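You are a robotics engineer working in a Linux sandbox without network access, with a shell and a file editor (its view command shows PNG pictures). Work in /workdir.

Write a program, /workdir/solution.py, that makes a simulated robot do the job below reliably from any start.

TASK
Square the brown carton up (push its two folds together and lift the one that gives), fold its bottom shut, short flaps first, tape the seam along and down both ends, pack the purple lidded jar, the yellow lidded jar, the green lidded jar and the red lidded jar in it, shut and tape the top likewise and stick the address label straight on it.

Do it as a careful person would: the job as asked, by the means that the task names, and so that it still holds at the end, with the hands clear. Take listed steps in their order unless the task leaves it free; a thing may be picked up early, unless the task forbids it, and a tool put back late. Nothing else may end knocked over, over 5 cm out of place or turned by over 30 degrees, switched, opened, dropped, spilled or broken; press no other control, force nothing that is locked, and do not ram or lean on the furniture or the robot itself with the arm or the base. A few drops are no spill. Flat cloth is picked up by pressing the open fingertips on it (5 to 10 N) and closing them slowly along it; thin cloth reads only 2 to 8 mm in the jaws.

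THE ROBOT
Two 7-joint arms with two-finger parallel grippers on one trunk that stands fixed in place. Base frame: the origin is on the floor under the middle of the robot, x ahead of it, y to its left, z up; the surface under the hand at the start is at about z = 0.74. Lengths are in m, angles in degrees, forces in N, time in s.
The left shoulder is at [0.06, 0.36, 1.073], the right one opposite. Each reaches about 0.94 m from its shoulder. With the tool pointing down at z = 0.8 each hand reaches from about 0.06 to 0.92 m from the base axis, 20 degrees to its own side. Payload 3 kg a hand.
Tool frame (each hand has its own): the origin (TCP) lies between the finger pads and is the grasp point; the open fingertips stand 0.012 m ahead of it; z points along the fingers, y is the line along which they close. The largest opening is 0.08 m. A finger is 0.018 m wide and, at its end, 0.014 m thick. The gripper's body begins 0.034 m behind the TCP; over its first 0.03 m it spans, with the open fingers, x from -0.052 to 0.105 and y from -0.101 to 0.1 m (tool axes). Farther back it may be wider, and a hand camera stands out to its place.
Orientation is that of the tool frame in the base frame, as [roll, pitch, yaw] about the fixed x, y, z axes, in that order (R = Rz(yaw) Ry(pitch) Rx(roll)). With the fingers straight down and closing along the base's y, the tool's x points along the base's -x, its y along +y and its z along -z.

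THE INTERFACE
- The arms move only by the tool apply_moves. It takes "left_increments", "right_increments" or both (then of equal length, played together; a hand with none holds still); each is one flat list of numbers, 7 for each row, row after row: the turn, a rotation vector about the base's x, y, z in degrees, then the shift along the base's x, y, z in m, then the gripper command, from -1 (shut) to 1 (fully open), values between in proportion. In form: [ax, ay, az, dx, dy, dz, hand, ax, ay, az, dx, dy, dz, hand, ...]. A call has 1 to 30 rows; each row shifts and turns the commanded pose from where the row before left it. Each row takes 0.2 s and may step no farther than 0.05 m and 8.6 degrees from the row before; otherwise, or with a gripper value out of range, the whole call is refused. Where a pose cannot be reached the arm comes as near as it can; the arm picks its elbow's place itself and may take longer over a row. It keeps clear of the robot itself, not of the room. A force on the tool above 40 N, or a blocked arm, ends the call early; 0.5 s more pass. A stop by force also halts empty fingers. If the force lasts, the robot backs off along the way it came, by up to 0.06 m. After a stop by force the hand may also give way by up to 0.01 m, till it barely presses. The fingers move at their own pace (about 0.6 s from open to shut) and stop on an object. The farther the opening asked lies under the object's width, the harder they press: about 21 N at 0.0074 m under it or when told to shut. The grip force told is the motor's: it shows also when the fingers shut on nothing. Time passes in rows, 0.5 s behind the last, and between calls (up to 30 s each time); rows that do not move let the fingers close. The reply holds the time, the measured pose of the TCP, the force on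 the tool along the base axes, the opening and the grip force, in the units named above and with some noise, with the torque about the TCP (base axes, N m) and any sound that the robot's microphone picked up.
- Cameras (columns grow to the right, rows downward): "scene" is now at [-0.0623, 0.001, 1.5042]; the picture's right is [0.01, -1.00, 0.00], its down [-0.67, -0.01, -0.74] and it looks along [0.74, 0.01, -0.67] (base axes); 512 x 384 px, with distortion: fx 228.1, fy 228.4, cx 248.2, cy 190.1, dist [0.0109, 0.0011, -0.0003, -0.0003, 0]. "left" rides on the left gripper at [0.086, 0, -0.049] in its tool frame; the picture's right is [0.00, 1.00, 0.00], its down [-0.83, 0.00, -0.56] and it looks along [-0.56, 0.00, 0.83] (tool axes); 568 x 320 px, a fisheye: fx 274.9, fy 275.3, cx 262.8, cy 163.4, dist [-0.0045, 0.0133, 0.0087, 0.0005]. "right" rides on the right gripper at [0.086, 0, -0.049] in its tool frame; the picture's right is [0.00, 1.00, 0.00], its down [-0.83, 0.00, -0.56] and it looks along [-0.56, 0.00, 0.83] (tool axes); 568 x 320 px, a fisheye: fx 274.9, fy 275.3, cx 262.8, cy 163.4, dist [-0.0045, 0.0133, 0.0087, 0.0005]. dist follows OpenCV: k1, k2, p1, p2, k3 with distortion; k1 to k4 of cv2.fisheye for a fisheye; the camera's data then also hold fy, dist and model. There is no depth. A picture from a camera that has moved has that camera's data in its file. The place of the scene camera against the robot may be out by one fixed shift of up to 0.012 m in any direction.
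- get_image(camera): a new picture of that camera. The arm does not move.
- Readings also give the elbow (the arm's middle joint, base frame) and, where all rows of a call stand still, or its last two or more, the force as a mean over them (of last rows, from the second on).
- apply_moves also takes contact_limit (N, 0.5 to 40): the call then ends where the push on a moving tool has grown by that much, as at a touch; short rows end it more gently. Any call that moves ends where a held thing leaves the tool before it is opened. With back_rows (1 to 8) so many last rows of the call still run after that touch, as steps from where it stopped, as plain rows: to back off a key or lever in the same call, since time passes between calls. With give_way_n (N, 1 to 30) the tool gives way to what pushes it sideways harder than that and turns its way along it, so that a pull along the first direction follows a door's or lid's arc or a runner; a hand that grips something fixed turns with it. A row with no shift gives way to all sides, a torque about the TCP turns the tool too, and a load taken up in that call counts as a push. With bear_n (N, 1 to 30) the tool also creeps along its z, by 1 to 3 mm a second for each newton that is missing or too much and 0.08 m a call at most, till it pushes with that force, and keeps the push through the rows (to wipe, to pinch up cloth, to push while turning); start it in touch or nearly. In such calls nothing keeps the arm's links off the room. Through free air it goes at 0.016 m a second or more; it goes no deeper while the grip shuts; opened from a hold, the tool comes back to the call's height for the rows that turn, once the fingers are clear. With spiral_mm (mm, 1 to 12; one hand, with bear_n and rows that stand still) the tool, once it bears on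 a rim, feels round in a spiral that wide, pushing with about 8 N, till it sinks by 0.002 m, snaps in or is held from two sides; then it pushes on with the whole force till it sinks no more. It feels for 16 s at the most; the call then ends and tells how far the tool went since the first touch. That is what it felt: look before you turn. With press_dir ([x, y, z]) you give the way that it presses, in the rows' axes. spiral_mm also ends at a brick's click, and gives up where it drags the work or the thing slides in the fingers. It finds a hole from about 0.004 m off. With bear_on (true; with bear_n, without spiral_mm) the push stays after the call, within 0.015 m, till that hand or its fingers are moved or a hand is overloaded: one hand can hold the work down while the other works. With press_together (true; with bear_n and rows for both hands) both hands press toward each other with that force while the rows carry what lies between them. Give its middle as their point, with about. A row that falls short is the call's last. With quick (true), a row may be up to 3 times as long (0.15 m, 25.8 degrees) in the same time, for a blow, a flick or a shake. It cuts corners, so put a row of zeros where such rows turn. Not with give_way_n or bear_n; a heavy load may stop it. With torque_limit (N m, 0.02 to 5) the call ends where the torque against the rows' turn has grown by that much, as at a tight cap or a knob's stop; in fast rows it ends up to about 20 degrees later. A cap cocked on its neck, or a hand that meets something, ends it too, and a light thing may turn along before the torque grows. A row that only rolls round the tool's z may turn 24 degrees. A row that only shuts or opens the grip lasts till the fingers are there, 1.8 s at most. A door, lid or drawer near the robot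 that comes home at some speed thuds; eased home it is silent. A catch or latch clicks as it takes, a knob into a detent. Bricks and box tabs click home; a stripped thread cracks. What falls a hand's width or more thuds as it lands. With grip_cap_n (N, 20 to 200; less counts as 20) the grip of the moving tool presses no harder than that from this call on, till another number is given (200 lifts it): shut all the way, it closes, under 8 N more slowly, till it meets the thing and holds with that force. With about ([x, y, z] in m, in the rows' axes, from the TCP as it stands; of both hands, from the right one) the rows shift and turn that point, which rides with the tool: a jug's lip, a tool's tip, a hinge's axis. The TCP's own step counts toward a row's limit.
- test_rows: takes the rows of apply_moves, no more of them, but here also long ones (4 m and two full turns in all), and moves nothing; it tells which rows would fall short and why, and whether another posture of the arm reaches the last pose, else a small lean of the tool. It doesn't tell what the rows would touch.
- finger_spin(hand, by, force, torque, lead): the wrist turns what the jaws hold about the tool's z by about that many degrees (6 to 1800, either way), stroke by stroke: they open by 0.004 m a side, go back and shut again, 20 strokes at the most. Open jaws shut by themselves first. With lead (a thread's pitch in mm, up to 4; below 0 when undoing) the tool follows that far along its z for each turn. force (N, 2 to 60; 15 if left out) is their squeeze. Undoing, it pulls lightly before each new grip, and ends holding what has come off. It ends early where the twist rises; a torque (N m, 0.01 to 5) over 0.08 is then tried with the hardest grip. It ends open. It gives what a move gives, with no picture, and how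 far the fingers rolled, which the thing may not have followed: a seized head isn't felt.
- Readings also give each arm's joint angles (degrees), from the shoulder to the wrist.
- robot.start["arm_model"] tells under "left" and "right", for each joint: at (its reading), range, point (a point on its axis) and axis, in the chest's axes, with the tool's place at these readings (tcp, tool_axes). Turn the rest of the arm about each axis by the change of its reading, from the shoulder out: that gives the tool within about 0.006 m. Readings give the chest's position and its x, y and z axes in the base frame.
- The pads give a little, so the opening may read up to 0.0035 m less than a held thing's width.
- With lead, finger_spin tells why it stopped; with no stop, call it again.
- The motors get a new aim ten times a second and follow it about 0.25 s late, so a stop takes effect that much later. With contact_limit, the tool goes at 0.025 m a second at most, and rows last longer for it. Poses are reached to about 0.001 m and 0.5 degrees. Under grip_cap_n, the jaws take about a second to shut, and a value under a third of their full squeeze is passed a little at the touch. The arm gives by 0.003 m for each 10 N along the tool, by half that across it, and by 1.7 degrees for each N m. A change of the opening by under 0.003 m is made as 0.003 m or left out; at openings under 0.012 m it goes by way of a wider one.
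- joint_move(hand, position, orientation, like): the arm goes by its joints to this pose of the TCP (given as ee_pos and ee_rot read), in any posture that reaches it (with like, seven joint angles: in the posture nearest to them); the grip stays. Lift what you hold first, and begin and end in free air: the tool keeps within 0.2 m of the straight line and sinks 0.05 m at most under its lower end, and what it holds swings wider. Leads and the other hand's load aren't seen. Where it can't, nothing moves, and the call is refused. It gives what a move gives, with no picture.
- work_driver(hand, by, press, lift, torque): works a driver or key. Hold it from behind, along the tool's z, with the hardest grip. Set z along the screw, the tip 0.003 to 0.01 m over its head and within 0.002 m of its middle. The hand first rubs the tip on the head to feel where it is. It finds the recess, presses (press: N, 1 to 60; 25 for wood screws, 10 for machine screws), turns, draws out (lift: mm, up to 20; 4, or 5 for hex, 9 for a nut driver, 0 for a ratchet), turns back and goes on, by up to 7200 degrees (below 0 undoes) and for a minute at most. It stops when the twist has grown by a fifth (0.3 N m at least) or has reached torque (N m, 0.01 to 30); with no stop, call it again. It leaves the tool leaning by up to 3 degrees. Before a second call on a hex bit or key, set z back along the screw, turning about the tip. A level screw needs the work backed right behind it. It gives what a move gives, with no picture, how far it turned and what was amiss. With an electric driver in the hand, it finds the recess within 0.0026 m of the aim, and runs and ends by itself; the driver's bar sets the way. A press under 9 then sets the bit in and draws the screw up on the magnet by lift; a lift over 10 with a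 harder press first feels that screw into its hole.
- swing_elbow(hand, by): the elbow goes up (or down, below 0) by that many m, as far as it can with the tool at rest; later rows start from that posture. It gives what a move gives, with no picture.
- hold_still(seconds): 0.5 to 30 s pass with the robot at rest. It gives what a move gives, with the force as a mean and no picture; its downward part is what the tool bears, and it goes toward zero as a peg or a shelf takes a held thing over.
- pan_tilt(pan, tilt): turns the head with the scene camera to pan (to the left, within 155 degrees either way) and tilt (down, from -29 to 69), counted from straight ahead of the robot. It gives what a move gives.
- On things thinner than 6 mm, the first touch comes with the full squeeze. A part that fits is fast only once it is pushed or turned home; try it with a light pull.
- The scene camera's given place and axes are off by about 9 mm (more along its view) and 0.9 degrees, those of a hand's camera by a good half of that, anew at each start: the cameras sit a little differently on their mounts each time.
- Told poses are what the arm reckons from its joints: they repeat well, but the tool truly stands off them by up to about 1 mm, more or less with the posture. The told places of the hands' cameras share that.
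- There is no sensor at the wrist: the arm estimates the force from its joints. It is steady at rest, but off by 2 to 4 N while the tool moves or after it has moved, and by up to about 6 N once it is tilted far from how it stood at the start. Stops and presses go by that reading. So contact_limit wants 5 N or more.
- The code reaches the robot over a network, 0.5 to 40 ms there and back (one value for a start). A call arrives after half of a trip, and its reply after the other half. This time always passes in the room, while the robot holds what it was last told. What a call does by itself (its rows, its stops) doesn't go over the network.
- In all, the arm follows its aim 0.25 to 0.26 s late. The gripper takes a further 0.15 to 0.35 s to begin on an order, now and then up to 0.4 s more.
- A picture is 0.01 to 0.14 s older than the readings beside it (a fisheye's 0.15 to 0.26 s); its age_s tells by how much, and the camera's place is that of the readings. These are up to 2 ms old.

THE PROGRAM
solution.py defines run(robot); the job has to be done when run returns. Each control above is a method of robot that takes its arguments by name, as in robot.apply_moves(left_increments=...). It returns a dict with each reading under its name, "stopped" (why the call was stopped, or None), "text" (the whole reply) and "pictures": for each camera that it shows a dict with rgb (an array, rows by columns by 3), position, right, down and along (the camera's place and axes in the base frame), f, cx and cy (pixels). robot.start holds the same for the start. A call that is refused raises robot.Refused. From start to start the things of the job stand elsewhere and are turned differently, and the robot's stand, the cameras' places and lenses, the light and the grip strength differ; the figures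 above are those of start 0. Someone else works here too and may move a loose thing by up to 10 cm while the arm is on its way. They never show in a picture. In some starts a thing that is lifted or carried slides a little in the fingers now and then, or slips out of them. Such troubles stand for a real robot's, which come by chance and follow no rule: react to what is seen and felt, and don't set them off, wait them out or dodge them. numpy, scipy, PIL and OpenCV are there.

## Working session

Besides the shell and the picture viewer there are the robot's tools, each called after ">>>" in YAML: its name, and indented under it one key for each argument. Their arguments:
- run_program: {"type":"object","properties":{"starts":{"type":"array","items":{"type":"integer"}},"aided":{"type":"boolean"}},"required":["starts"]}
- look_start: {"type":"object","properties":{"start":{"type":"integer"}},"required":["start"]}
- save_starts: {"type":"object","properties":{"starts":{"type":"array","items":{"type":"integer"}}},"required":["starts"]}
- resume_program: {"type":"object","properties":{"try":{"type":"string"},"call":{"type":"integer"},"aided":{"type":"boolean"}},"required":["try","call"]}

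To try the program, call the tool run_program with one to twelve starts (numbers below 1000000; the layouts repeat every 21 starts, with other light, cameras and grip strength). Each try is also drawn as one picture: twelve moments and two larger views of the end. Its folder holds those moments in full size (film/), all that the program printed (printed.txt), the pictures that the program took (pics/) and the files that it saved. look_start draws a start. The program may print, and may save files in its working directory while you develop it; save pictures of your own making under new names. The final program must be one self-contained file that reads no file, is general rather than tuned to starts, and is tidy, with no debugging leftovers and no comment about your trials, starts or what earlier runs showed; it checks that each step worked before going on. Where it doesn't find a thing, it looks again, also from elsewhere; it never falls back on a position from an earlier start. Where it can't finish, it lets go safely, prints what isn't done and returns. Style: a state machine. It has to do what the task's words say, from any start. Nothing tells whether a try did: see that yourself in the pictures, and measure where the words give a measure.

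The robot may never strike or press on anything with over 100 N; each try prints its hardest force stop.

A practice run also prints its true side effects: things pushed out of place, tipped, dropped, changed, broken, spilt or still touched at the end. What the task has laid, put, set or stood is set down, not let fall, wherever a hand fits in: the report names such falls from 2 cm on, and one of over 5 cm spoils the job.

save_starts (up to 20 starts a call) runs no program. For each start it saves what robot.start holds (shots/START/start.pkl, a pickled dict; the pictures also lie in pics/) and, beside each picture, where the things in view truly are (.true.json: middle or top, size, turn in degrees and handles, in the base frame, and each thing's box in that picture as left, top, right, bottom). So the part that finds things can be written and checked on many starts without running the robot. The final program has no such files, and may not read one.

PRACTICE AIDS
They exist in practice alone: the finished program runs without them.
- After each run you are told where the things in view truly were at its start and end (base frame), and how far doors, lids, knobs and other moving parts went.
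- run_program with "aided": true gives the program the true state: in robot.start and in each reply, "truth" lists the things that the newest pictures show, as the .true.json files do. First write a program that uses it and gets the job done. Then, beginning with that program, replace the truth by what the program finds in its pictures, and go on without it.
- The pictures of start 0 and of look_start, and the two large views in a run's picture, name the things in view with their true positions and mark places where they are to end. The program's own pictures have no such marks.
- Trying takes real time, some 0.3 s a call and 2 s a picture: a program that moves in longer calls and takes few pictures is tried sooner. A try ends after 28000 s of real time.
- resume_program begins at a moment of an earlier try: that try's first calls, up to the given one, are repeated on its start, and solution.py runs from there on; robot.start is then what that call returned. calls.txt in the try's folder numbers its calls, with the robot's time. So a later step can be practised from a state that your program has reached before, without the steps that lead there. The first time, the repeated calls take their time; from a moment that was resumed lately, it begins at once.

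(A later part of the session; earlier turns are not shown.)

```bash
cd /workdir; sed -n 1,200p src/c_job.py
```

```text
# ---------------------------------------------------------------- the job

# Where the carton stands, bottom up and upright, to have both ends of its seam in reach of the tape gun:
# its middle's distance from the table's front edge, its y and the seam's heading.
WORK_SPOT = {False: (0.103, -0.064, -6.0), True: (0.09, -0.075, -4.0)}
BERTHS = ((0.1, 0.06, -4.0), (0.093, -0.22, -4.0))      # where it is slid to make room for taking up a fallen gun
OVERHEAD = 1.05         # the TCP clears all things at this height
SQUARE = 72.0           # walls that rest at this angle are pushed square by their flaps

GUN_DROOP = 16.0        # the gun sags in the fingers by this angle when it is lifted
GUN_TOOL = rot(Y, -GUN_DROOP) @ DOWN    # the tool's orientation in the gun's axes
ROLLER_PUSH = 7.5       # the tape sticks under this force
AT_WALL = HALF_LENGTH + CARD / 2 + ROLLER_RADIUS    # where the roller touches an end wall
# How far ahead of its resting place and how high the handle's end goes while the gun's nose trails on the table.
TRAIL = ((0.2, 0.335), (0.08, 0.305), (-0.01, 0.277), (-0.09, 0.22), (-0.12, 0.16), (-0.09, 0.09), (0, 0.03))

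JAR_PINCH = 0.013       # the fingers take this much of a lid, so that the hand stays above the carton's rim
LID_HOLD = 0.024        # a fallen jar is held this far from its middle,
LID_LEAN = 15.0         # with the hand leaning toward its lid
JAR_PLACES = dict(zip(JARS, ((-0.04, -0.031), (-0.04, 0.031), (0.033, -0.031), (0.033, 0.031))))
RIGHT_ASIDE = (vec(0.55, -0.33, 1.0), DOWN)

LABEL_PINCH = 0.014
LABEL_PLACE = (-0.004, -0.028)

# Where the hands look from, as x, y, z and a turn about the vertical, and the middle and reach of their searches.
SURVEY = ((0.52, 0.3, 1.03, 0), (0.62, 0.24, 0.93, 70), (0.56, 0.33, 0.88, 0), (0.62, 0.42, 0.93, -70),
          (0.6, 0.2, 1.03, -20))
GUN_VIEWS = ((0.6, -0.42, 1.0, 0), (0.66, -0.45, 1.08, 40), (0.47, -0.4, 1.08, 0))
STRAY_VIEWS = {"left": ((0.62, 0.06, 1.12, 0), (0.8, 0.12, 1.08, -70), (0.7, 0.25, 1.1, -90), (0.5, 0.32, 1.08, -30)),
               "right": (*GUN_VIEWS[1:], (0.72, -0.26, 1.1, 0), (0.8, -0.3, 1.1, 90))}
JAR_VIEWS = ((0.68, 0.24, 0.98, 0), (0.6, 0.4, 1.0, 0), (0.7, 0.3, 1.06, -50), (0.66, 0.1, 1.06, 0))
LABEL_VIEWS = ((0.66, -0.29, 0.98, 0), (0.66, -0.36, 1.06, 0), (0.7, -0.2, 1.06, 0))
JAR_AREA = (vec(0.76, 0.29, 0), 0.28)
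FEEDER_ROOM = vec(0.079, 0.066, FEEDER_TOP + 0.003 - TABLE)      # half of the box around the feeder and its label
LABEL_AREA = (vec(0.82, -0.29, FEEDER_TOP), 0.15)

# Joint angles that tell joint_move which of the arm's postures to take.
PLAIN_POSTURE = {"left": (-20, 15, 0, 110, 0, 55, -20), "right": (10, 15, 0, 110, 0, 55, 10)}
CLASP_POSTURE = {"left": (10, 52, 12, 86, 61, 62, -130), "right": (-11, 33, 21, 121, 90, 43, -148)}
PINCH_POSTURE = (65, 54, -7, 116, -118, 80, 84)
JAR_POSTURE = (-4, 40, 1, 119, 96, 71, 21)
LABEL_POSTURE = (-50, 57, 58, 108, -135, 25, 10)

PATIENCE = {"take_stock": 36, "recover": 12, "seize_gun": 18, "slide_carton": 9}     # visits to a state per stage of the job

Load = collections.namedtuple("Load", "name hand width origin")


def looking(x, y, z, turn):
    return vec(x, y, z), rot(Z, turn) @ DOWN


class Job:
    """The state machine: each state is a method that does one step and names the next state."""

    def __init__(self, robot):
        self.arms = Arms(robot)
        self.eyes = Eyes(self.arms)
        self.state, self.visits = "survey", collections.Counter()
        self.edge = self.flat = self.carton = None
        self.gun = self.gun_home = self.gun_grasp = self.berth = self.load = self.jar_foot = None
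        self.jut = self.hanging = 0.0
        self.gun_astray = self.taped = self.labelled = False
        self.packed, self.misses = [], collections.Counter()

    def work(self):
        while self.state != "done":
            try:
                self.state = self.step()
            except Setback as trouble:
                print(f"Setback in {self.state}: {trouble}")
                self.state = "done" if self.state == "give_up" else "recover"

    def step(self):
        stage = (self.state, self.carton is not None and self.carton.upright, len(self.packed))
        self.visits[stage] += 1
        if self.visits[stage] > PATIENCE.get(self.state, 6):
            return "give_up"
        return getattr(self, self.state)()

    def recover(self):
        """Goes on with what a hand still holds, or else clears the hands and looks at how things stand."""
        arms, load = self.arms, self.load
        arms.wait(1)
        if load is None or not arms.holds(load.hand, load.width):
            self.load = None
            self.withdraw()
            return "take_stock" if self.carton else "size_up" if self.edge else "survey"
        with contextlib.suppress(Setback):
            arms.move(load.hand, arms.shifted(load.hand, 0.12 * Z), step=0.015)
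        if load.name.split()[0] in JARS:
            arms.go(left=(vec(0.6, 0.25, 0.98),), step=0.025)
            self.hover("right")
            arms.go(right=RIGHT_ASIDE)
            return "put_jar"
        return {"carton": "stand_carton", "fallen jar": "stand_jar", "tape gun": "return_gun",
                "stray gun": "bring_gun"}[load.name]

    def withdraw(self):
        arms = self.arms
        arms.both(lambda h: [(None, None, min(OPEN, opening(arms.gap(h) + 0.012)))] * 4)
        for hand in HANDS:
            position, tool = arms.aim[hand]
            clear = position - 0.04 * tool[:, 2]
            if position[2] < OVERHEAD - 0.03:
                with contextlib.suppress(Setback):      # a stretched arm rises as far as it can
                    arms.move(hand, [(clear,), (level(clear, OVERHEAD),)], step=0.02)
        for hand in HANDS:
            arms.swing(hand, vec(0.52, SIDE[hand] * 0.3, OVERHEAD), DOWN, PLAIN_POSTURE[hand])

    def give_up(self):
        upright = self.carton is not None and self.carton.upright
        steps = {"squaring the carton up": self.carton is not None,
                 "shutting and taping the bottom": upright or self.taped,
                 **{f"packing the {colour} jar": colour in self.packed for colour in JARS},
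                 "shutting and taping the top": upright and self.taped,
                 "putting the tape gun back": not self.gun_astray,
                 "sticking the label on straight": self.labelled}
        print("Not done: " + "; ".join(step for step, done in steps.items() if not done))
        if self.load:
            hand, (position, tool) = self.load.hand, self.load.origin
            self.arms.move(hand, [(position + 0.15 * Z, tool), (position + 0.02 * Z,)], step=0.02)
            self.set_down(position)
        self.withdraw()
        return "done"

    # ---- holding

    def grasp(self, name, hand, width):
        """Shuts the hand on a thing and lifts it a little, to see that it holds."""
        arms = self.arms
        arms.set_grip(hand, SHUT)
        if not arms.holds(hand, width):
            raise Setback(f"the fingers have not taken the {name}")
        self.load = Load(name, hand, width, arms.aim[hand])
        arms.move(hand, arms.shifted(hand, 0.03 * Z), step=0.01)

    def set_down(self, place):
        """Lowers the load till it is there or stands on something, and lets it go."""
        _, hand, width, _ = self.load
        self.arms.move(hand, (place,), step=0.004, contact_limit=12)
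        self.load = None
        self.arms.set_grip(hand, opening(min(0.06, width + 0.026)))

    # ---- looking

    def survey(self):
        """Shows each hand's camera its side of the table from several sides, to learn how it truly sits."""
        arms, views = self.arms, {h: [] for h in HANDS}
        for x, y, z, turn in SURVEY:
            arms.both(lambda h: (vec(x, SIDE[h] * y - 0.03, z), rot(Z, SIDE[h] * turn) @ DOWN, OPEN))
            for view, hand in zip(self.eyes.shoot(*HANDS), HANDS):
                views[hand].append(view)
        if not all(self.eyes.calibrate(hand, views[hand]) for hand in HANDS):
            raise Setback("the pictures of the table do not agree")
        self.edge = self.eyes.table_edge(views["left"] + views["right"])
        self.flat = Flat(vec(self.edge + 0.17, 0.01, 0), 0.0)
        return "size_up"

    def find(self, name, finder, *viewpoints):
        """Looks from one viewpoint after the other, each the poses of one or both hands, till the thing is seen."""
        arms = self.arms
        for poses in viewpoints:
            arms.go(**{h: [(level(arms.aim[h][0], max(position[2], arms.aim[h][0][2])),), (position, tool, OPEN)]
                       for h, (position, tool) in poses.items()})
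            found = finder(self.eyes.shoot(*poses))
            for hand in poses:
                arms.realign(hand)
            if found is not None:
                return found
        raise Setback(f"the {name} is not to be seen")

    def scan(self, name, finder, hand, spots):
        return self.find(name, finder, *({hand: looking(*spot)} for spot in spots))

    def size_up(self):
        """Looks at the lying carton and names the step that is due."""
        guess = self.flat
        self.flat = flat = self.find(
            "flat carton", lambda views: self.eyes.flat(views, guess),
            *({h: (guess.at(-0.04, SIDE[h] * 0.13 - 0.06, z), leaning(heading(SIDE[h] * turn), 0)) for h in HANDS}
              for z, turn in ((0.97, 110), (1.08, 130))))
        off = np.abs(flat.middle - self.at_edge().middle)
        if flat.angle < 14:
            return "square_up" if off.max() < 0.013 and abs(flat.yaw) < 5 else "draw_near"
        return "pinch_flap" if off[0] < 0.025 and off[1] < 0.06 and abs(flat.yaw) < 12 else "draw_near"

    def hover(self, *hands):
        """Raises the hands beside the standing carton, their cameras toward it, and finds it."""
        for _ in range(3):
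            guess = self.carton
            self.carton = self.find(
                "carton", lambda views: self.eyes.carton(views, guess),
                *({h: (guess.at(-0.03, SIDE[h] * aside, z), leaning(SIDE[h] * guess.v, lean)) for h in hands}
                  for aside, z, lean in ((0.09, 0.14, 5), (0.14, 0.22, 0))))
            if np.linalg.norm(self.carton.lid - guess.lid) < 0.03:
                break
```

```bash
cd /workdir; sed -n 200,740p src/c_job.py
```

```text
                break
        return self.carton

    def take_stock(self):
        """Looks at the standing carton and names the step that is due."""
        carton = self.hover(*HANDS)
        long, short = ([carton.flaps[flap] for flap in pair.values()] for pair in (LONG_FLAP, SHORT_FLAP))
        if self.gun_astray:
            return "seize_gun"
        self.berth = spot = self.on_work_spot(carton.upright)
        if min(long) > FOLDED and (np.abs(carton.lid - spot.lid).max() > 0.025 or abs(carton.yaw - spot.yaw) > 9):
            return "slide_carton"
        if self.taped:
            return "fetch_label" if carton.upright else "turn_over"
        if carton.shut:
            return "check_tape"
        if carton.upright and len(self.packed) < len(JARS):
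            if max(long + short) > SPLAYED:
                return "splay_long" if max(long) > SPLAYED else "splay_short"
            self.packed = [colour for colour in JARS if self.eyes.in_carton(self.eyes.latest, colour, carton)]
            if len(self.packed) < len(JARS):
                return "take_jar"
        if min(long) > FOLDED:
            return "hold_shut"
        if min(short) > FOLDED:
            return "fold_long"
        if max(long) > SPLAYED:
            return "splay_long"
        return "raise_short" if min(short) < -FOLDED else "fold_short"

    def expect(self, flaps, angle):
        self.carton.flaps.update(dict.fromkeys(flaps.values(), angle))
        return "take_stock"

    # ---- squaring up

    def at_edge(self, angle=2.0):
        return Flat(vec(self.edge + 0.06, 0, 0), 0.0, angle)

    def on_work_spot(self, upright, spot=None):
        inset, y, yaw = spot or WORK_SPOT[upright]
        return Carton(vec(self.edge + inset, y, 0), yaw, upright)

    def draw_near(self):
        """Slides the lying carton square to the table's edge, till its bottom flaps overhang it."""
        arms, flat, goal = self.arms, self.flat, self.at_edge(self.flat.angle)
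        angle = flat.angle if flat.angle > 45 else 2.0
        spot, top = (-0.01, -0.015 - 0.07 * cosd(angle)), TABLE + 2 * CARD + 0.14 * sind(angle) + TIP
        arms.go(left=(vec(0.6, 0.25, 0.97),),
                right=[(flat.at(*spot, top + 0.1), flat.turn @ DOWN, OPEN), (flat.at(*spot, top + 0.011),)])
        arms.go(right=(flat.at(*spot, top - 0.006),), step=0.005)
        arms.go(right=(goal.at(*spot, top - 0.006), DOWN), step=0.015, turn=3)
        self.flat = goal
        return "size_up"

    def square_up(self):
        """Pushes the two folds together and lifts the right one, which gives."""
        arms, flat = self.arms, self.flat

        def left_tip(lean, squeeze):
            tool = flat.turn @ rot(X, -lean) @ DOWN
            return flat.at(0, 0.1237 - squeeze, TABLE - 0.0002) - tool @ vec(0, FINGER_THICK, TIP), tool

        def right_tip(angle, squeeze):
            height = TABLE + TIP + 0.0013 + 0.14 * (sind(angle) - 0.035)
            return flat.at(0, -0.109 - 0.14 * cosd(angle) + squeeze, height), flat.turn @ DOWN

        arms.go(left=(flat.at(0, 0.125, 0.8), flat.turn @ DOWN, SHUT),
                right=(flat.at(0, -0.265, 0.8), flat.turn @ DOWN, SHUT))
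        for left, right, step in ((0.762, 0.762, 0.02), (0.7545, 0.7545, 0.003), (0.7515, 0.7533, 0.001)):
            arms.go(left=(flat.at(0, 0.12, left),), right=(flat.at(0, -0.26, right),), step=step)
        squeeze = 0.0
        for _ in range(12):
            arms.go(left=left_tip(0, squeeze), right=right_tip(2, squeeze), step=0.004)
            push = (arms.force("left") - arms.force("right")) @ flat.turn[:, 1] / 2
            if push > 26:
                break
            squeeze += min(0.005, (29 - push) / 4000)
        for angle, lean, share in ((6, 0, 1), (12, 0, 1), (20, 0, 0.8), (30, 12, 0.5), (42, 19, 0.4), (55, 24, 0.35)):
            arms.go(left=left_tip(lean, squeeze * share), right=right_tip(angle, squeeze * share), step=0.005, turn=2)
        arms.wait(3)
        arms.go(right=[right_tip(angle, 0) for angle in (50, 40, 30, 22)], step=0.01)
        arms.go(left=arms.shifted("left", flat.turn @ vec(0, 0.02, 0.01)),
                right=arms.shifted("right", flat.turn @ vec(0, -0.03, 0)))
        flat.angle = 22.0
        return "size_up"

    def pinch_flap(self):
        """Takes the carton by its lowest flap, where that overhangs the table."""
        arms, flat = self.arms, self.flat
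        pinch, back = flat.at(-0.1055, -0.015, TABLE + CARD / 2), -flat.turn[:, 0]
        arms.go(left=(vec(0.45, 0.1, 0.95), DOWN, opening(0.016)), right=(flat.at(-0.05, -0.28, 0.95), DOWN))
        arms.swing("left", pinch + 0.06 * back + 0.03 * Z, flat.turn @ frame(X, Y), PINCH_POSTURE)
        arms.go(left=(pinch + 0.04 * back,))
        arms.go(left=(pinch,), step=0.015)
        arms.set_grip("left", SHUT)
        if not arms.holds("left", CARD):
            raise Setback("the flap is not between the fingers")
        return "crease" if flat.angle < SQUARE else "upend"

    def crease(self):
        """Bends the walls past square and holds them there, so that they stay square."""
        arms, flat = self.arms, self.flat

        def on_wall(angle):
            if angle < 90:
                return (flat.at(-0.02, -0.112 - 0.14 * cosd(angle), 0.754 + max(0.0, 0.14 * sind(angle) - 0.025)),)
            return (flat.at(-0.02, -0.110 - 0.11 * cosd(angle), 0.754 + 0.11 * sind(angle) + (angle - 90) / 20000),)

        arms.go(right=[(flat.at(-0.02, -0.27, 0.92), flat.turn @ DOWN, SHUT), (flat.at(-0.02, -0.26, 0.775),)])
        arms.go(right=[on_wall(angle) for angle in (20, 30, 42, 55, 70, 85, 100, 112, 125, 132)], step=0.015)
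        arms.wait(25)
        arms.go(right=[on_wall(angle) for angle in (120, 100, 80, 70)], step=0.03)
        flat.angle = 86.0
        flat.angle = self.find("opened carton", lambda views: self.eyes.flat(views, flat),
                               *({"right": (flat.at(-0.04, y, z), leaning(heading(-110), 0))}
                                 for y, z in ((-0.16, 1.05), (-0.25, 1.0)))).angle
        return "crease" if flat.angle < SQUARE else "upend"

    def upend(self):
        """Swings the carton up, till it hangs from the flap."""
        arms, flat = self.arms, self.flat
        pinch, tool = arms.aim["left"]
        ahead, across = flat.turn[:, 0], flat.turn[:, 1]
        arms.go(right=(vec(0.55, -0.44, 1.0), DOWN))
        self.grasp("carton", "left", CARD)
        arms.go(left=[(pinch + 0.06 * sind(a) * ahead + (0.04 + 0.226 * sind(a)) * Z, rot(across, a) @ tool)
                      for a in range(0, 91, 15)])
        return "stand_carton"

    def stand_carton(self):
        """Stands the carton, bottom up, on the work spot."""
        carton = self.on_work_spot(upright=False)
        place = carton.at(0.007, -HALF_WIDTH, 0.0572)
        self.arms.go(left=(place + 0.04 * Z, frame(-Z, -carton.u)))
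        self.arms.go(left=(place + 0.015 * Z,), step=0.01)
        self.carton = carton
        self.set_down(place)
        return "take_stock"

    # ---- flaps

    def press_flaps(self, flaps, angles, radius, face, lean, grip, step=0.015):
        """Takes both hands' fingertips along with their flaps; a pair gives left's and right's value."""
        self.arms.both(lambda h: [self.carton.on_flap(flaps[h], of(h, a), radius, face, of(h, lean)) + (grip,)
                                  for a in angles], step=step)

    def over_flaps(self, goal_of, grip):
        """Brings both hands over their goals beside the flaps, well apart on the way, and lowers them."""
        carton = self.carton

        def path(hand):
            position, tool = goal_of(hand)
            above = level(position, carton.lid[2] + 0.11)
            away = level(position - carton.lid, 0)
            wide = above + max(0.0, 0.125 - np.linalg.norm(away)) * unit(away)
            return [(wide, tool, grip), (above,)]

        self.arms.both(path)
        self.arms.both(goal_of, step=0.02)

    def bend_out(self, flaps, lean, last_lean, farthest):
        carton = self.carton
        self.over_flaps(lambda h: carton.on_flap(flaps[h], max(0, carton.flaps[flaps[h]]),
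                                                 0.055, -1, of(h, lean), 0.005), SHUT)
        for angle, share in ((-20, 0.25), (-45, 0.75), (-70, 1), (-90, 1)):
            self.press_flaps(flaps, (angle + 10, angle), 0.052, -1, between(lean, last_lean, share), SHUT)
        self.press_flaps(flaps, [between((-90, -90), farthest, 0.5), farthest], 0.052, -1, last_lean, SHUT)
        self.arms.wait(8)
        self.press_flaps(flaps, (-90, -70, -45), 0.052, -1, last_lean, SHUT, step=0.02)

    def splay_long(self):
        """Bends the long flaps outward, out of the way of the short ones and of the hand that packs."""
        upright = self.carton.upright
        self.bend_out(LONG_FLAP, (20, 20), (0, 0), (-118, -118) if upright else (-90, -90))
        return self.expect(LONG_FLAP, -70 if upright else -52)

    def splay_short(self):
        self.bend_out(SHORT_FLAP, (26, 8), (22, 0), (-125, -102))
        return self.expect(SHORT_FLAP, -65)

    def beside(self, flap, lean):
        """Where a finger can come down outside a splayed flap without meeting it."""
        position, tool = self.carton.at_rim(flap, -78, 0.036, lean)
        return position + (0.012 + 0.036 * sind(max(lean, 0))) * self.carton.hinge(flap)[1], tool

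    def catch(self, flap, lean, last_lean):
        """The path on which a finger comes from outside against a splayed flap's edge and raises it."""
        return [self.carton.at_rim(flap, angle, lap, between(lean, last_lean, share))
                for angle, lap, share in ((-78, 0.036, 0), (-66, 0.034, 0), (-55, 0.031, 0.15), (-42, 0.027, 0.4),
                                          (-30, 0.023, 0.7), (-15, 0.018, 1))]

    def raise_short(self):
        lean = (20, -14)
        self.over_flaps(lambda h: self.beside(SHORT_FLAP[h], of(h, lean)), SHUT)
        self.arms.both(lambda h: self.catch(SHORT_FLAP[h], of(h, lean), of(h, (24, 4))), step=0.01)
        self.press_flaps(SHORT_FLAP, (0, 20), 0.052, 1, (27, 7), SHUT, step=0.01)
        self.press_flaps(SHORT_FLAP, (35, 50), 0.052, 1, (34, 10), SHUT, step=0.01)
        self.arms.wait(3)
        self.press_flaps(SHORT_FLAP, (30, 10, -10), 0.055, 1, (28, 6), SHUT)
        return self.expect(SHORT_FLAP, 6)

    def fold_short(self):
        """Open fingers, held square, also push the carton square; the hands lean out to keep the wrists apart."""
        grip = opening(0.06)
        self.over_flaps(lambda h: self.carton.on_flap(SHORT_FLAP[h], min(0, self.carton.flaps[SHORT_FLAP[h]]),
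                                                      0.057, 1, of(h, (22, 1)), 0.012), grip)
        for angles, radius, lean in (((10, 20, 33), 0.052, (28, 8)), ((45, 58, 70), 0.05, (37, 13)),
                                     ((82,), 0.048, (39, 15)), ((92, 100), 0.045, (40, 16))):
            self.press_flaps(SHORT_FLAP, angles, radius, 1, lean, grip, step=0.01)
        self.arms.wait(8)
        self.press_flaps(SHORT_FLAP, (75, 50), 0.05, 1, (38, 13), grip, step=0.02)
        return self.expect(SHORT_FLAP, 55)

    def fold_one(self, hand, most_lean):
        arms, carton, flap = self.arms, self.carton, LONG_FLAP[hand]
        start, tool = self.beside(flap, 14)
        arms.move(hand, (level(start, carton.lid[2] + 0.08), tool, SHUT))
        arms.move(hand, (start,), step=0.02)
        arms.move(hand, self.catch(flap, 14, 14), step=0.01)
        for angle, radius, share in ((0, 0.055, 0.4), (24, 0.05, 0.6), (36, 0.05, 0.72), (50, 0.048, 0.86),
                                     (65, 0.046, 1), (80, 0.045, 1), (90, 0.045, 1)):
            arms.move(hand, carton.on_flap(flap, angle, radius, 1, share * most_lean), step=0.008)

    def fold_long(self):
        """One hand holds both short flaps down while the other folds a long one onto them."""
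        arms, carton = self.arms, self.carton
        tool = leaning(-carton.v, 3)
        arms.go(left=(carton.at(0, 0.16, 0.12),), right=(carton.at(0, -0.052, 0.08), tool, OPEN))
        arms.go(right=(carton.at(0, -0.052, 0.001),), step=0.008)
        self.fold_one("left", 38)
        arms.go(right=(carton.at(0, -0.072, 0.07),))
        self.fold_one("right", 34)
        arms.wait(10)
        self.press_flaps(LONG_FLAP, (70, 50), 0.045, 1, 34, SHUT, step=0.02)
        return self.expect(LONG_FLAP, 45)

    # ---- taping

    def press_down(self, hand, force, most):
        """Lowers a hand that is about to touch till it bears down with that force."""
        arms = self.arms
        rest, depth = arms.force(hand)[2], 0.0
        while depth < most:
            missing = force - (arms.force(hand)[2] - rest)
            if missing < 2:
                return
            stride = min(0.008, missing / 1800)
            depth += stride
            arms.move(hand, arms.shifted(hand, -stride * Z), step=0.004)
        if arms.force(hand)[2] - rest < force / 2:
            raise Setback("nothing is under the hand")

    def hold_shut(self):
        """The left hand presses both long flaps down, a finger on each, and so also holds the carton in place."""
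        arms, carton = self.arms, self.carton
        tool = leaning(-carton.u, 20)
        arms.go(left=[(carton.at(-0.06, 0.05, 0.12), None, OPEN), (carton.at(-0.06, 0, 0.085), tool)],
                right=[(carton.at(-0.03, -0.25, 0.14),), (level(vec(0.6, -0.42, 0), 1.0), DOWN)])
        arms.go(left=(carton.at(-0.06, 0, 0.02),), step=0.008)
        self.press_down("left", 20, 0.03)
        return "take_gun"

    def slide_carton(self):
        """Presses both long flaps down and so draws the carton to its berth."""
        arms, carton, berth = self.arms, self.carton, self.berth
        arms.go(left=(vec(0.5, 0.32, 1.08), DOWN),
                right=[(level(carton.lid, OVERHEAD), leaning(-carton.u, 0), OPEN), (carton.at(0, 0, 0.06),)])
        arms.go(right=(carton.at(0, 0, 0.02),), step=0.008)
        self.press_down("right", 16, 0.03)
        berth.flaps, berth.shut, self.carton = carton.flaps, carton.shut, berth
        arms.go(right=(level(berth.lid, arms.aim["right"][0][2]), leaning(-berth.u, 0)), step=0.01, turn=2)
        arms.go(right=(berth.at(0, 0, 0.06),), step=0.01)
        arms.go(right=(berth.at(-0.03, -0.09, 0.14),))
        return "take_stock"

    @staticmethod
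    def tipped(place, yaw, pitch, clearance):
        """The tool's pose over `place` that has the gun nose down by `pitch` and so far above the table."""
        gun = rot(Z, yaw) @ rot(Y, pitch)
        return level(place, TABLE + clearance + (gun @ (GUN_HOLD - GUN_NOSE))[2]), gun @ GUN_TOOL

    def on_handle(self, gun):
        return self.tipped(gun.at(GUN_HOLD), gun.yaw, 0, 0)

    def nose_down(self, place, clearance):
        return self.tipped(place, self.carton.yaw - 90, 90, clearance)

    def tipping(self, place, yaw):
        """The path from lying to hanging, on which the gun stays close above the table."""
        return [self.tipped(place, between(yaw, self.carton.yaw - 90, share), 90 * share, 0.03)
                for share in np.linspace(0, 1, 9)]

    def check_seat(self):
        if not self.eyes.handle_seated(self.eyes.glance("right")):
            raise Setback("the tape gun has slid in the fingers")

    def take_gun(self):
        arms, self.gun_astray = self.arms, self.gun_home is not None
        for _ in range(3):
            gun = self.scan("tape gun", self.eyes.gun, "right", GUN_VIEWS)
            hold, tool = self.on_handle(gun)
            arms.go(right=(hold - 0.14 * tool[:, 2], tool, opening(0.05)))
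            gun = self.eyes.gun_again(self.eyes.shoot("right"), gun)
            if gun is None:
                continue
            hold, tool = self.on_handle(gun)
            arms.go(right=(hold - 0.05 * tool[:, 2], tool))
            if not arms.go(right=(hold,), step=0.015, contact_limit=10):
                raise Setback("the fingers have met something above the handle")
            self.gun_home, self.gun_astray, self.jut = self.gun_home or gun, True, 0.0
            self.grasp("tape gun", "right", HANDLE[1])
            arms.go(right=self.tipping(hold, gun.yaw))
            return "carry_gun"
        raise Setback("the tape gun does not lie ready")

    def carry_gun(self):
        """Takes the hanging gun low to the carton's side, and just above the label feeder round its far corner."""
        arms, carton, behind = self.arms, self.carton, AT_WALL + 0.055
        arms.go(right=self.nose_down(carton.at(0.04, -0.165, 0), 0.03))
        self.check_seat()
        arms.go(right=[self.nose_down(carton.at(u, v, 0), FEEDER_TOP + 0.015 - TABLE)
                       for u, v in ((0.075, -0.155), (behind, -0.135), (behind, -0.04))]
                + [self.roller_at(AT_WALL + 0.012, -0.05, 5)], step=0.048)
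        return "tape_far_end"

    def roller_at(self, u, z, tilt, twist=0.0):
        """The tool's pose that has the gun's roller there on the seam, its handle tilted toward +u."""
        carton = self.carton
        gun = frame(-carton.v, -(Z * cosd(tilt) + carton.u * sind(tilt)))
        return carton.at(u, 0, z) + gun @ (GUN_HOLD - GUN_ROLLER - self.jut * X), gun @ GUN_TOOL @ rot(Z, twist)

    def roll(self, *places, step=0.005, turn=3):
        self.arms.go(right=[self.roller_at(*place) for place in places], step=step, turn=turn)

    def roll_on_lid(self, *places):
        """Rolls under a steady push; the hand's height then tells how far the gun has slid in the fingers."""
        arms, path = self.arms, [self.roller_at(u, ROLLER_RADIUS, tilt) for u, tilt in places]
        arms.bear_down("right", path, max(1.0, ROLLER_PUSH + GUN_WEIGHT + self.hanging), step=0.005, turn=3)
        rise = (arms.aim["right"][0] - path[-1][0])[2] / cosd(places[-1][1])
        if self.jut + rise < -0.025:
            raise Setback("the lid is not under the roller")
        self.jut += rise

    def tape_far_end(self):
        """Starts the tape on the far wall; twisting the handle in the jaws is what presses the roller on."""
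        arms = self.arms
        twist = max(6.0, 17 - 1.1 * (arms.reading["right_gripper_force"] - 21))
        for more in (0, 6):
            self.check_seat()
            self.roll((AT_WALL - 0.003, -0.05, 5), (AT_WALL - 0.003, -0.05, 5, twist + more))
            arms.sounds.clear()
            self.roll((AT_WALL - 0.003, -0.002, 5, twist + more + 7))
            if arms.heard("rip"):
                break
            self.roll((AT_WALL + 0.003, -0.002, 5), (AT_WALL + 0.003, -0.045, 5))
        else:
            raise Setback("the tape does not stick")
        self.roll((AT_WALL - 0.003, 0.016, 5), (AT_WALL - 0.005, 0.036, 5), step=0.012, turn=6)
        self.check_seat()
        self.roll((0.088, 0.036, 3), step=0.012)
        self.jut, self.hanging = 0.036 - ROLLER_RADIUS, arms.force("right")[2]
        return "tape_seam"

    def tape_seam(self):
        """Halfway, the tape holds the flaps, and the left hand goes aside to hold the carton by its rim."""
        arms, carton = self.arms, self.carton
        carton.shut, carton.flaps = True, dict.fromkeys(FLAPS, 90.0)
        self.roll_on_lid(*[(0.088, 3)] * 12)
        self.roll_on_lid((0.02, 3))
        tool = leaning(carton.v, 40)
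        rim = carton.at(0.02, 0.055, 0) - tool @ vec(FINGER_HALF, 0, TIP)
        arms.go(left=arms.shifted("left", 0.02 * Z), step=0.01)
        arms.go(left=[arms.shifted("left", 0.05 * Z), (carton.at(-0.1, 0.12, 0.08), rot(Z, -45) @ arms.aim["left"][1]),
                      (rim + 0.05 * Z + 0.04 * carton.v, tool, opening(0.05)), (rim + 0.008 * Z,)])
        self.press_down("left", 22, 0.035)
        self.roll_on_lid((-0.02, -4), (-0.055, -14))
        self.roll_on_lid((-0.082, -23))
        return "tape_near_end"

    def tape_near_end(self):
        """Rolls down the near wall, pressing till the jaws just give."""
        arms, carton = self.arms, self.carton
        depth, tilt = -0.008, -84
        self.roll((-0.094, 0.009, -28), (-0.106, 0.014, -42), (depth - AT_WALL, 0.008, -62),
                  (depth - AT_WALL, -0.008, tilt), step=0.028, turn=7)
        gap, rest = arms.gap("right"), arms.force("right") @ carton.u
        depth += 0.004
        for z in (-0.008, -0.019, -0.03, -0.041, -0.052):
            self.roll((depth - AT_WALL, z, tilt))
            while depth < 0.02 and arms.gap("right") < gap + 0.001:
                push = rest - arms.force("right") @ carton.u
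                if push > ROLLER_PUSH - 1:
                    break
                depth += 0.004 if push < 2 else 0.002
                self.roll((depth - AT_WALL, z, tilt))
        return "lay_gun"

    def lay_gun(self):
        """Draws the gun aside, which parts the tape, and rolls it onto its plate on the short way to its place."""
        arms, carton, home = self.arms, self.carton, self.gun_home
        hold, _ = self.on_handle(home)
        way = ((carton.at(-AT_WALL - 0.21, -0.165, 0), 0.108, carton.yaw + 12, 90),
               (vec(self.edge - 0.06, -0.3, 0), 0.09, home.yaw / 2, 60),
               (home.at(GUN_HOLD - 0.11 * X), 0.065, home.yaw, 20), (hold, 0.056, home.yaw, 0))
        arms.go(right=[self.roller_at(-AT_WALL - 0.015, -0.052, -84)]
                + [(level(place, TABLE + z), rot(Z, yaw) @ rot(X, roll) @ GUN_TOOL) for place, z, yaw, roll in way])
        self.set_down(hold)
        arms.go(left=arms.shifted("left", 0.02 * Z), right=(hold + 0.02 * Z,), step=0.01)
        arms.go(left=(carton.at(0, 0.16, 0.14), leaning(carton.v, 10)), right=(hold + 0.08 * Z,))
        return "seize_gun"

    def return_gun(self):
        """Takes a gun that may hang from its handle's end back over the feeder, and turns the hand upright on it."""
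        arms, carton, start = self.arms, self.carton, self.trail()[0] - 0.16 * X
        here = arms.aim["right"][0]
        u, v = carton.locate(here)
        if v > -0.2:
            aside, tool = self.nose_down(carton.at(max(u, -0.14), -0.2, 0), 0.19)
            arms.go(right=(level(aside, max(aside[2], here[2])), tool))
        arms.go(right=[self.nose_down(start, 0.19)] + [(start, tool) for _, tool in self.tipping(start, 0)[::-1]])
        return "trail_gun"

    def trail(self):
        return [level(self.gun_home.at(GUN_TAIL) + ahead * X, TABLE + z) for ahead, z in TRAIL]

    def trail_gun(self):
        """Lays down a gun that hangs from its handle's end: the hand backs away, and the nose stays behind."""
        arms, (*path, end), tool = self.arms, self.trail(), self.arms.aim["right"][1]
        arms.go(right=[(place, frame(between(tool[:, 2], -Z, upright), tool[:, 0]))
                       for place, upright in zip((*path, end + 0.02 * Z), (0, 0, 0, 0.5, 1, 1, 1))], step=0.02, turn=5)
        self.set_down(end)
        self.withdraw()
        return "seize_gun"

    def at_home(self, gun):
        return gun is not None and gun.quarters == 0 and abs(gun.pitch) < 5 and gun.near(self.gun_home, 0.025, 10)

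    def find_gun(self):
        """One look at its place may do; else both hands look all over the table. Also gives the label feeder's box."""
        views = self.scan("tape gun", list, "right", GUN_VIEWS[:1])
        gun = self.eyes.gun(views)
        if self.at_home(gun):
            return gun, []
        for spots in zip(*STRAY_VIEWS.values()):
            views += self.find("tape gun", list, {h: looking(*spot) for h, spot in zip(STRAY_VIEWS, spots)})
        gun = self.eyes.gun(views, fallen=True)
        if gun is None:
            raise Setback("the tape gun is not to be seen")
        labels = filter(None, (self.eyes.label([view], *LABEL_AREA, 0, 20) for view in views[::-2]))
        return gun, [(level(middle, TABLE) + 0.013 * heading(yaw), rot(Z, yaw), FEEDER_ROOM)
                     for middle, yaw in itertools.islice(labels, 1)]

    def plan_grasp(self, parts, boxes):
        """The handiest free grasp of the gun, and where the carton has to stand for it."""
        carton, outline = self.carton, self.gun.at(0 * X) + GunShape(False).outline[:, 0] @ self.gun.turn.T
        berths = {None: (carton, 0.0)}
        for spot in BERTHS:
            berth = self.on_work_spot(carton.upright, spot)
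            way = [Carton(place, berth.yaw, berth.upright) for place in np.linspace(carton.lid, berth.lid, 5)[1:]]
            berths[spot] = berth, 1.5 + BLOCKED / 8 * max(intrusion(outline, *place.room()) for place in way)
        plans = [(grasp.cost + effort + 1.5 * self.misses[grasp.part]
                  + BLOCKED * sum(intrusion(grasp.room, *box) for box in (berth.room(), *boxes)), grasp, berth)
                 for grasp in self.gun.grasps(parts) for berth, effort in berths.values()]
        cost, grasp, berth = min(plans, key=lambda plan: plan[0], default=(np.inf, None, None))
        note("plan", cost, grasp, berth)
        if cost > 15:
            raise Setback("no hand can get at the tape gun")
        return grasp, berth

    def seize_gun(self):
        """Takes the gun up, however it lies, unless it lies where it was found."""
        arms = self.arms
        self.gun, boxes = gun, _ = self.find_gun()
        if self.at_home(gun):
            self.gun_astray = False
            return "take_stock"
        flip = gun.quarters == 2 and gun.near(self.gun_home, 0.05, 20)
        parts = ["tail"] if flip else [part for part in GUN_PARTS if part != "roll" or gun.quarters % 2]
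        self.gun_grasp, self.berth = grasp, berth = self.plan_grasp(parts, boxes)
        if berth is not self.carton:
            return "slide_carton"
        self.misses[grasp.part] += 1
        before = grasp.hold - 0.06 * grasp.tool[:, 2]
        above = level(between(before, SHOULDER["right"], 0.08), OVERHEAD)
        arms.go(right=self.turning(above, OVERHEAD, 90, grasp.yaw))
        arms.go(right=(None, grasp.tool, opening(grasp.gap)))
        arms.go(right=[(level(before, max(before[2], 0.95)),), (before,), (grasp.hold,)], contact_limit=10)
        self.grasp("stray gun", "right", grasp.width)
        self.misses.clear()
        return "flip_gun" if flip else "bring_gun"

    @staticmethod
    def turning(place, z, yaw, last_yaw, lean=0.0):
        return [(level(place, z), rot(Z, turn) @ rot(Y, -lean) @ DOWN) for turn in np.linspace(yaw, last_yaw, 4)]

    def bring_gun(self):
        """Lowers the gun onto its place; one that stood on edge is tilted there, so that it sinks onto its plate."""
        arms, home, grasp, quarters = self.arms, self.gun_home, self.gun_grasp, self.gun.quarters
        (here, tool), place = arms.aim["right"], home.at(GUN_PARTS[grasp.part][0])
        height = 1.15 if here[1] > min(-0.27, self.carton.lid[1] - 0.15) else max(here[2], 0.93)
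        if quarters % 2 == 0 and self.gun.near(home, 0.12, 25):     # near enough to be dragged
            height = here[2]
        drawn_in = between(here, SHOULDER["right"], 0.5 * (height - 0.9) * (height > 1))
        arms.go(right=[(level(here, min(height, max(here[2], 0.95))),), (level(drawn_in, height),)], step=0.03)
        turning = self.turning(place, height, grasp.yaw, min(home.yaw + grasp.reverse, 190),
                               GUN_DROOP * cosd(grasp.reverse))
        arms.go(right=turning)
        tool = rot(heading(home.yaw), -35 * quarters * (quarters % 2)) @ turning[-1][1]
        place = place + 0.02 * (quarters % 2) * Z
        arms.go(right=(level(place, min(height, place[2] + 0.11)), tool), step=0.02)
        self.set_down(place)
        self.withdraw()
        return "seize_gun"

    def flip_gun(self):
        """Raises a gun that lies on its roll till it hangs, and turns it about, to lay it down on its other side."""
        arms, (start, *path) = self.arms, self.trail()
        turning = self.turning(between(start, path[0], 0.8), start[2], self.gun.yaw, 166)
        arms.go(right=[(place,) for place in path[-3::-1]] + turning, step=0.03)
        arms.go(right=[(None, rot(Y, 10) @ turning[-1][1]), (start, rot(Y, -42) @ turning[-1][1])], step=0.015, turn=5)
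        return "trail_gun"

    def check_tape(self):
        """The tape has to lie along the whole seam and down both end walls."""
        arms, carton, eyes = self.arms, self.carton, self.eyes

        def over_end(hand, aside):
            end = -SIDE[hand]
            return carton.at(end * 0.135, SIDE[hand] * aside, 0.1), leaning(end * carton.u, of(hand, (10, -5)))

        shares = [eyes.taped(eyes.latest, carton, (carton.at(-0.09, 0, 0), carton.at(0.09, 0, 0)), Z)]
        arms.both(lambda h: [over_end(h, 0.13), over_end(h, 0.03)])
        views = eyes.shoot(*HANDS)
        arms.both(lambda h: over_end(h, 0.13))
        for end in (-1, 1):
            u = end * (HALF_LENGTH + CARD / 2)
            shares.append(eyes.taped(views, carton, (carton.at(u, 0, -0.008), carton.at(u, 0, -0.042)), end * carton.u))
        self.taped = min(shares) > 0.9
        if self.taped:
            return "take_stock"
```

```bash
cd /workdir; sed -n 1,350p src/a_base.py
```

```text
"""Erects a flat carton, tapes its bottom, packs four jars, tapes its top and labels it."""
import collections
import contextlib
import functools
import itertools
import math

import cv2
import numpy as np
from scipy.optimize import least_squares
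from scipy.spatial.transform import Rotation

# ---------------------------------------------------------------- geometry

X, Y, Z = np.eye(3)
HANDS = ("left", "right")
SIDE = {"left": 1, "right": -1}
OPEN, SHUT = 1.0, -1.0

TABLE = 0.74            # height of the table top
TIP = 0.012             # the fingertips stand this far ahead of the TCP
FINGER_HALF = 0.009     # half the width of a finger
FINGER_THICK = 0.014
WRIST = 0.207           # from the TCP back to the wrist,
WRIST_OFFSET = 0.088    # which lies this far beside the tool's axis
ARM_REACH = 0.712       # from the shoulder to the wrist
UPRIGHT_REACH = 0.788   # from the shoulder to the TCP, with the fingers straight down
WRIST_TURNS = (-110, 200)       # how far the right hand can turn about the vertical against its arm
SHOULDER = {h: np.array([0.06, SIDE[h] * 0.36, 1.073]) for h in HANDS}


def vec(*values):
    return np.array(values, float)


def unit(v):
    return np.asarray(v, float) / np.linalg.norm(v)


def sind(angle):
    return math.sin(math.radians(angle))


def cosd(angle):
    return math.cos(math.radians(angle))


def rot(axis, angle):
    return Rotation.from_rotvec(unit(axis) * math.radians(angle)).as_matrix()


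def heading(angle):
    return vec(cosd(angle), sind(angle), 0)


def level(point, z):
    return vec(point[0], point[1], z)


def frame(z, x):
    """Tool orientation with the fingers along z and the camera toward x."""
    z = unit(z)
    x = unit(x - z * np.dot(x, z))
    return np.column_stack([x, np.cross(z, x), z])


def leaning(outward, lean):
    """Fingers down, with the hand leaning to the side that its camera is on."""
    return frame(-Z * cosd(lean) - outward * sind(lean), outward)


def between(a, b, share):
    return (1 - share) * np.asarray(a, float) + share * np.asarray(b, float)


def of(hand, value):
    """A hand's value out of a pair for left and right, or the one value that both share."""
    return value if np.isscalar(value) else value[HANDS.index(hand)]


def opening(gap):
    """The gripper command for a gap between the fingers."""
    return gap / 0.04 - 1


def lattice(corner, far_corner, pitch):
    """Points all through a box."""
    return vec(*itertools.product(*(np.linspace(a, b, 2 + int((b - a) / pitch)) for a, b in zip(corner, far_corner))))


def intrusion(points, middle, turn, half):
    """How deep the points reach into a box."""
    return max(0.0, (half - np.abs((points - middle) @ turn)).min(axis=1).max())


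DOWN = frame(-Z, -X)
# The gripper's body and its camera in the tool's axes, with the room that they pass through on their way in.
HAND_ROOM = np.concatenate([lattice((-0.032, -0.1, -0.2), (0.032, 0.1, -0.034), 0.035),
                            lattice((-0.052, -0.035, -0.2), (0.105, 0.035, -0.034), 0.035)])


class Setback(Exception):
    """A step did not have its effect."""


# ---------------------------------------------------------------- arms


class Arms:
    """Moves the hands through waypoints (position, orientation, grip); None keeps a value."""

    def __init__(self, robot):
        self.robot = robot
        self.reading = dict(robot.start)
        self.aim = {h: self.pose(h) for h in HANDS}
        self.grip = {h: float(np.clip(opening(self.gap(h)), SHUT, OPEN)) for h in HANDS}
        self.sounds = []

    def pose(self, hand):
        turn = Rotation.from_euler("xyz", self.reading[hand + "_ee_rot"], degrees=True)
        return vec(*self.reading[hand + "_ee_pos"]), turn.as_matrix()

    def force(self, hand):
        return vec(*self.reading[hand + "_wrist_force"])

    def gap(self, hand):
        return self.reading[hand + "_finger_gap"]

    def holds(self, hand, width):
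        return self.grip[hand] == SHUT and -min(0.005, width / 2) < self.gap(hand) - width < 0.012

    def call(self, control, **arguments):
        try:
            reply = getattr(self.robot, control)(**arguments)
        except self.robot.Refused as refusal:
            raise Setback(str(refusal)) from refusal
        self.reading.update(reply)
        self.sounds += [line for line in reply["text"].splitlines() if line.startswith("heard")]
        return reply

    def heard(self, sound):
        return any(sound in line for line in self.sounds)

    def wait(self, seconds):
        self.call("hold_still", seconds=seconds)

    def go(self, left=None, right=None, step=0.04, turn=7.0, **options):
        """Returns True if the hands got through, False if a contact stopped them."""
        paths = {h: [w] if isinstance(w, tuple) else w for h, w in zip(HANDS, (left, right)) if w}
        rows, ends = self._rows(paths, step, turn)
        count = len(next(iter(rows.values())))
        for first in range(0, count, 30):
            part = {h + "_increments": np.ravel(rows[h][first:first + 30]).tolist() for h in rows}
            reply = self.call("apply_moves", **part, **options)
            short = [h for h in rows for line in reply["text"].splitlines()
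                     if line.startswith(h) and "reach" in line]
            for h in rows:
                self.grip[h] = rows[h][min(first + 30, count) - 1][6]
            if reply["stopped"] or short:
                for h in rows:
                    self.aim[h] = self.pose(h)
                if reply["stopped"] and "contact_limit" in options and "left the tool" not in reply["stopped"]:
                    return False
                raise Setback(reply["stopped"] or f"the {short[0]} hand fell short of its aim")
        for h in rows:
            self.aim[h] = ends[h][:2]
        return True

    def _rows(self, paths, step, turn):
        rows = {h: [] for h in paths}
        now = {h: (*self.aim[h], self.grip[h]) for h in paths}
        for i in range(max(map(len, paths.values()))):
            legs, count = {}, 1
            for h, path in paths.items():
                given = (path[i] if i < len(path) else ()) + (None,) * 3
                goal = tuple(old if new is None else new for old, new in zip(now[h], given))
                shift = goal[0] - now[h][0]
                spin = Rotation.from_matrix(goal[1] @ now[h][1].T).as_rotvec(degrees=True)
                count = max(count, math.ceil(np.linalg.norm(shift) / step - 1e-6),
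                            math.ceil(np.linalg.norm(spin) / turn - 1e-6))
                legs[h], now[h] = (spin, shift), goal
            for h, (spin, shift) in legs.items():
                rows[h] += [[*(spin / count), *(shift / count), float(now[h][2])]] * count
        return rows, now

    def move(self, hand, path, **options):
        return self.go(**{hand: path}, **options)

    def both(self, path_of, **options):
        return self.go(**{h: path_of(h) for h in HANDS}, **options)

    def shifted(self, hand, by):
        return (self.aim[hand][0] + by,)

    def bear_down(self, hand, path, force, **options):
        """Follows the path at whatever height keeps up the push."""
        self.move(hand, path, bear_n=force, press_dir=[0, 0, -1], **options)
        position, tool = self.aim[hand]
        self.aim[hand] = (level(position, self.pose(hand)[0][2]), tool)

    def realign(self, hand):
        """A free hand rests on its aim; where the reckoned aim has drifted off, the reading replaces it."""
        position, tool = self.pose(hand)[0], self.aim[hand][1]
        if np.linalg.norm(position - self.aim[hand][0]) > 0.002:
            self.aim[hand] = (position, tool)

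    def set_grip(self, hand, grip):
        self.move(hand, [(None, None, grip)] * 4)

    def swing(self, hand, position, orientation, like):
        """Goes by the joints, into the posture nearest to `like`."""
        angles = Rotation.from_matrix(orientation).as_euler("xyz", degrees=True)
        reply = self.call("joint_move", hand=hand, position=position.tolist(),
                          orientation=angles.tolist(), like=list(like))
        self.aim[hand] = self.pose(hand) if reply["stopped"] else (position, orientation)
        if reply["stopped"]:
            raise Setback(reply["stopped"])


# ---------------------------------------------------------------- the things

CARD = 0.0036           # thickness of the board
HALF_LENGTH = 0.0968    # from the carton's middle to a short flap's hinge
HALF_WIDTH = 0.0718     # from the carton's middle to a long flap's hinge
WALL = 0.101
FLAP = 0.07
FLAPS = ("left", "right", "near", "far")
SPLAYED, FOLDED = -40, 25     # flaps that rest beyond these angles count as bent out or in
LONG_FLAP = {"left": "left", "right": "right"}      # the flaps that each hand works
SHORT_FLAP = {"left": "near", "right": "far"}


class Flat:
    """The carton on its side; the middle of its lowest long wall is at `middle`."""

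    def __init__(self, middle, yaw, angle=2.0):
        self.middle, self.yaw, self.angle = level(middle, 0), yaw, angle
        self.turn = rot(Z, yaw)

    def at(self, x, y, z):
        """x runs along the tube from the bottom flaps to the top flaps, y toward the left fold."""
        return self.middle + self.turn @ vec(x, y, z)


class Carton:
    """The standing carton: u runs along its seam, away from the robot, and v to the left of it."""

    def __init__(self, middle, yaw, upright, skew=0.0, flaps=None, shut=False):
        self.yaw, self.upright, self.skew, self.shut = yaw, upright, skew, shut
        self.lid = level(middle, TABLE + WALL + CARD + (0 if upright else 0.0687))
        self.u, self.v = heading(yaw), heading(yaw + 90)
        self.flaps = flaps or dict.fromkeys(FLAPS, 0.0)

    def at(self, u, v, z):
        """A point measured from the middle of the shut upper face."""
        return self.lid + u * self.u + v * self.v + z * Z

    def locate(self, point):
        return (point - self.lid) @ self.u, (point - self.lid) @ self.v

    def contains(self, point):
        return all(np.abs(self.locate(point)) < (HALF_LENGTH, HALF_WIDTH))

    def room(self):
        """The box that holds the carton while its flaps are folded in."""
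        size = vec(HALF_LENGTH + 0.009, HALF_WIDTH + 0.009, self.lid[2] + 0.035 - TABLE)
        return level(self.lid, TABLE), rot(Z, self.yaw), size

    def hinge(self, flap):
        """The middle of an upper flap's hinge, and the way outward from its wall."""
        outward = {"left": self.v, "right": -self.v, "far": self.u, "near": -self.u}[flap]
        if flap in ("left", "right"):
            return self.lid + HALF_WIDTH * outward - CARD / 2 * Z, outward
        return self.lid + HALF_LENGTH * outward - 1.5 * CARD * Z, outward

    def on_flap(self, flap, angle, radius, face, lean, clear=0.0):
        """Fingertip on the outer (+1) or inner (-1) face of a flap; angles count inward from upright."""
        hinge, outward = self.hinge(flap)
        along = cosd(angle) * Z - sind(angle) * outward
        normal = cosd(angle) * outward + sind(angle) * Z
        tool = leaning(outward, lean)
        return hinge + radius * along + face * (0.011 + clear) * normal - 0.003 * tool[:, 2], tool

    def at_rim(self, flap, angle, lap, lean):
        """The finger's side against the free edge of a splayed flap, its tip `lap` below that edge."""
        hinge, outward = self.hinge(flap)
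        tool = leaning(outward, lean)
        rim = hinge + FLAP * (cosd(angle) * Z - sind(angle) * outward)
        return rim + (FINGER_HALF + 0.0015) * tool[:, 0] + (lap - TIP) * tool[:, 2], tool


class Gun:
    """The tape gun, placed by its handle's middle; x runs to its nose, and z is up while it lies on its plate."""

    def __init__(self, handle, yaw, pitch=0.0, roll=0.0):
        self.handle, self.pitch, self.roll = handle, pitch, roll
        self.yaw = (yaw + 145) % 360 - 145      # counted the way round that the wrist can follow
        self.turn = rot(Z, yaw) @ rot(Y, pitch) @ rot(X, roll)
        self.quarters = (round(roll / 90) + 1) % 4 - 1      # 0: on its plate, 2: on its roll, else on edge

    def at(self, point):
        return self.handle + self.turn @ point

    def near(self, other, distance, angle):
        return (np.linalg.norm(self.at(GUN_HOLD) - other.at(GUN_HOLD)) < distance
                and abs(self.yaw - other.yaw) < angle)

    def grasps(self, parts):
        """The right hand's ways to take the gun by these parts; the closing jaws turn it square to themselves."""
        head = self.at(vec(0.117, 0.028, -0.002)), self.turn, vec(0.063, 0.055, 0.028)
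        for part, reverse, skew, tilt, lean in itertools.product(parts, (0, 180), range(-40, 41, 10),
                                                                 range(-30, 31, 10), range(-64, 65, 8)):
            point, cost = GUN_PARTS[part]
            width, depth = (ROLL_WIDTH, 0.036) if part == "roll" else (HANDLE[1 + self.quarters % 2], 0.0)
            span = (width / cosd(tilt) + 2 * FINGER_HALF * sind(abs(skew))) / cosd(skew) + 0.03 * sind(abs(tilt))
            tool = rot(Z, self.yaw + skew) @ rot(X, (self.roll + 45) % 90 - 45 + tilt) @ rot(Y, lean) @ DOWN
            hold, tool = self.at(point) - depth * tool[:, 2], tool @ rot(Z, reverse)
            arm = hold - WRIST * tool[:, 2] - SHOULDER["right"]
            reach = math.hypot(np.linalg.norm(arm @ tool[:, :2]) - WRIST_OFFSET, arm @ tool[:, 2])
            bearing = math.degrees(math.atan2(arm[1], arm[0]))
            twist = (self.yaw + skew + reverse - bearing - WRIST_TURNS[0]) % 360 + WRIST_TURNS[0]
            if span < 0.063 and reach < ARM_REACH and twist < WRIST_TURNS[1]:
                gap = min(0.08, span + 0.024)
                fingers = lattice(-np.ones(3), np.ones(3), 3) * (FINGER_HALF, gap / 2 + FINGER_THICK, TIP)
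                room = np.concatenate([HAND_ROOM, fingers]) @ tool.T + hold
                cost += abs(skew) / 20 + abs(tilt) / 15 + abs(lean - max(0, self.pitch) + 16) / 40 + reverse / 360
                cost += BLOCKED * max(0.0, TABLE + 0.003 - room[:, 2].min(), 0 if depth else intrusion(room, *head))
                yield Grasp(part, width, gap, hold, tool, bearing + twist, reverse, room, cost)


Grasp = collections.namedtuple("Grasp", "part width gap hold tool yaw reverse room cost")
BLOCKED = 400           # the cost of a grasp for each metre by which something is in its way

GUN_HOLD = vec(0.043, 0, -0.003)       # points of the tape gun
GUN_TAIL = vec(-0.043, 0, 0)
GUN_ROLL = vec(0.1265, 0.028, 0)
GUN_ROLLER = vec(0.232, -0.033, 0)
GUN_NOSE = vec(0.2445, -0.033, -0.029)
GUN_PLATE = vec(*[(x, y, -0.028) for x, y in ((0.054, 0.039), (0.159, 0.039), (0.239, -0.032), (0.234, -0.041),
                                              (0.157, -0.027), (0.054, -0.017), (0.054, 0.039))])
# Where a fallen gun may be taken, and at what cost: the farther from its middle, the more it sags.
GUN_PARTS = {"neck": (0.035 * X, 0.0), "waist": (0.012 * X, 0.2), "hip": (-0.015 * X, 0.6), "tail": (GUN_TAIL, 1.0),
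             "roll": (GUN_ROLL, 1.0)}
ROLL_RADIUS, ROLL_WIDTH, ROLLER_RADIUS = 0.054, 0.052, 0.0125
HANDLE = vec(0.12, 0.022, 0.034)
GUN_WEIGHT = 3.7
LID_RADIUS, JAR_HEIGHT = 0.025, 0.064
BOARD_TOP, FEEDER_TOP = TABLE + 0.01, TABLE + 0.075
JARS = ("purple", "yellow", "green", "red")
LABEL_LENGTH, LABEL_WIDTH = 0.114, 0.076
```

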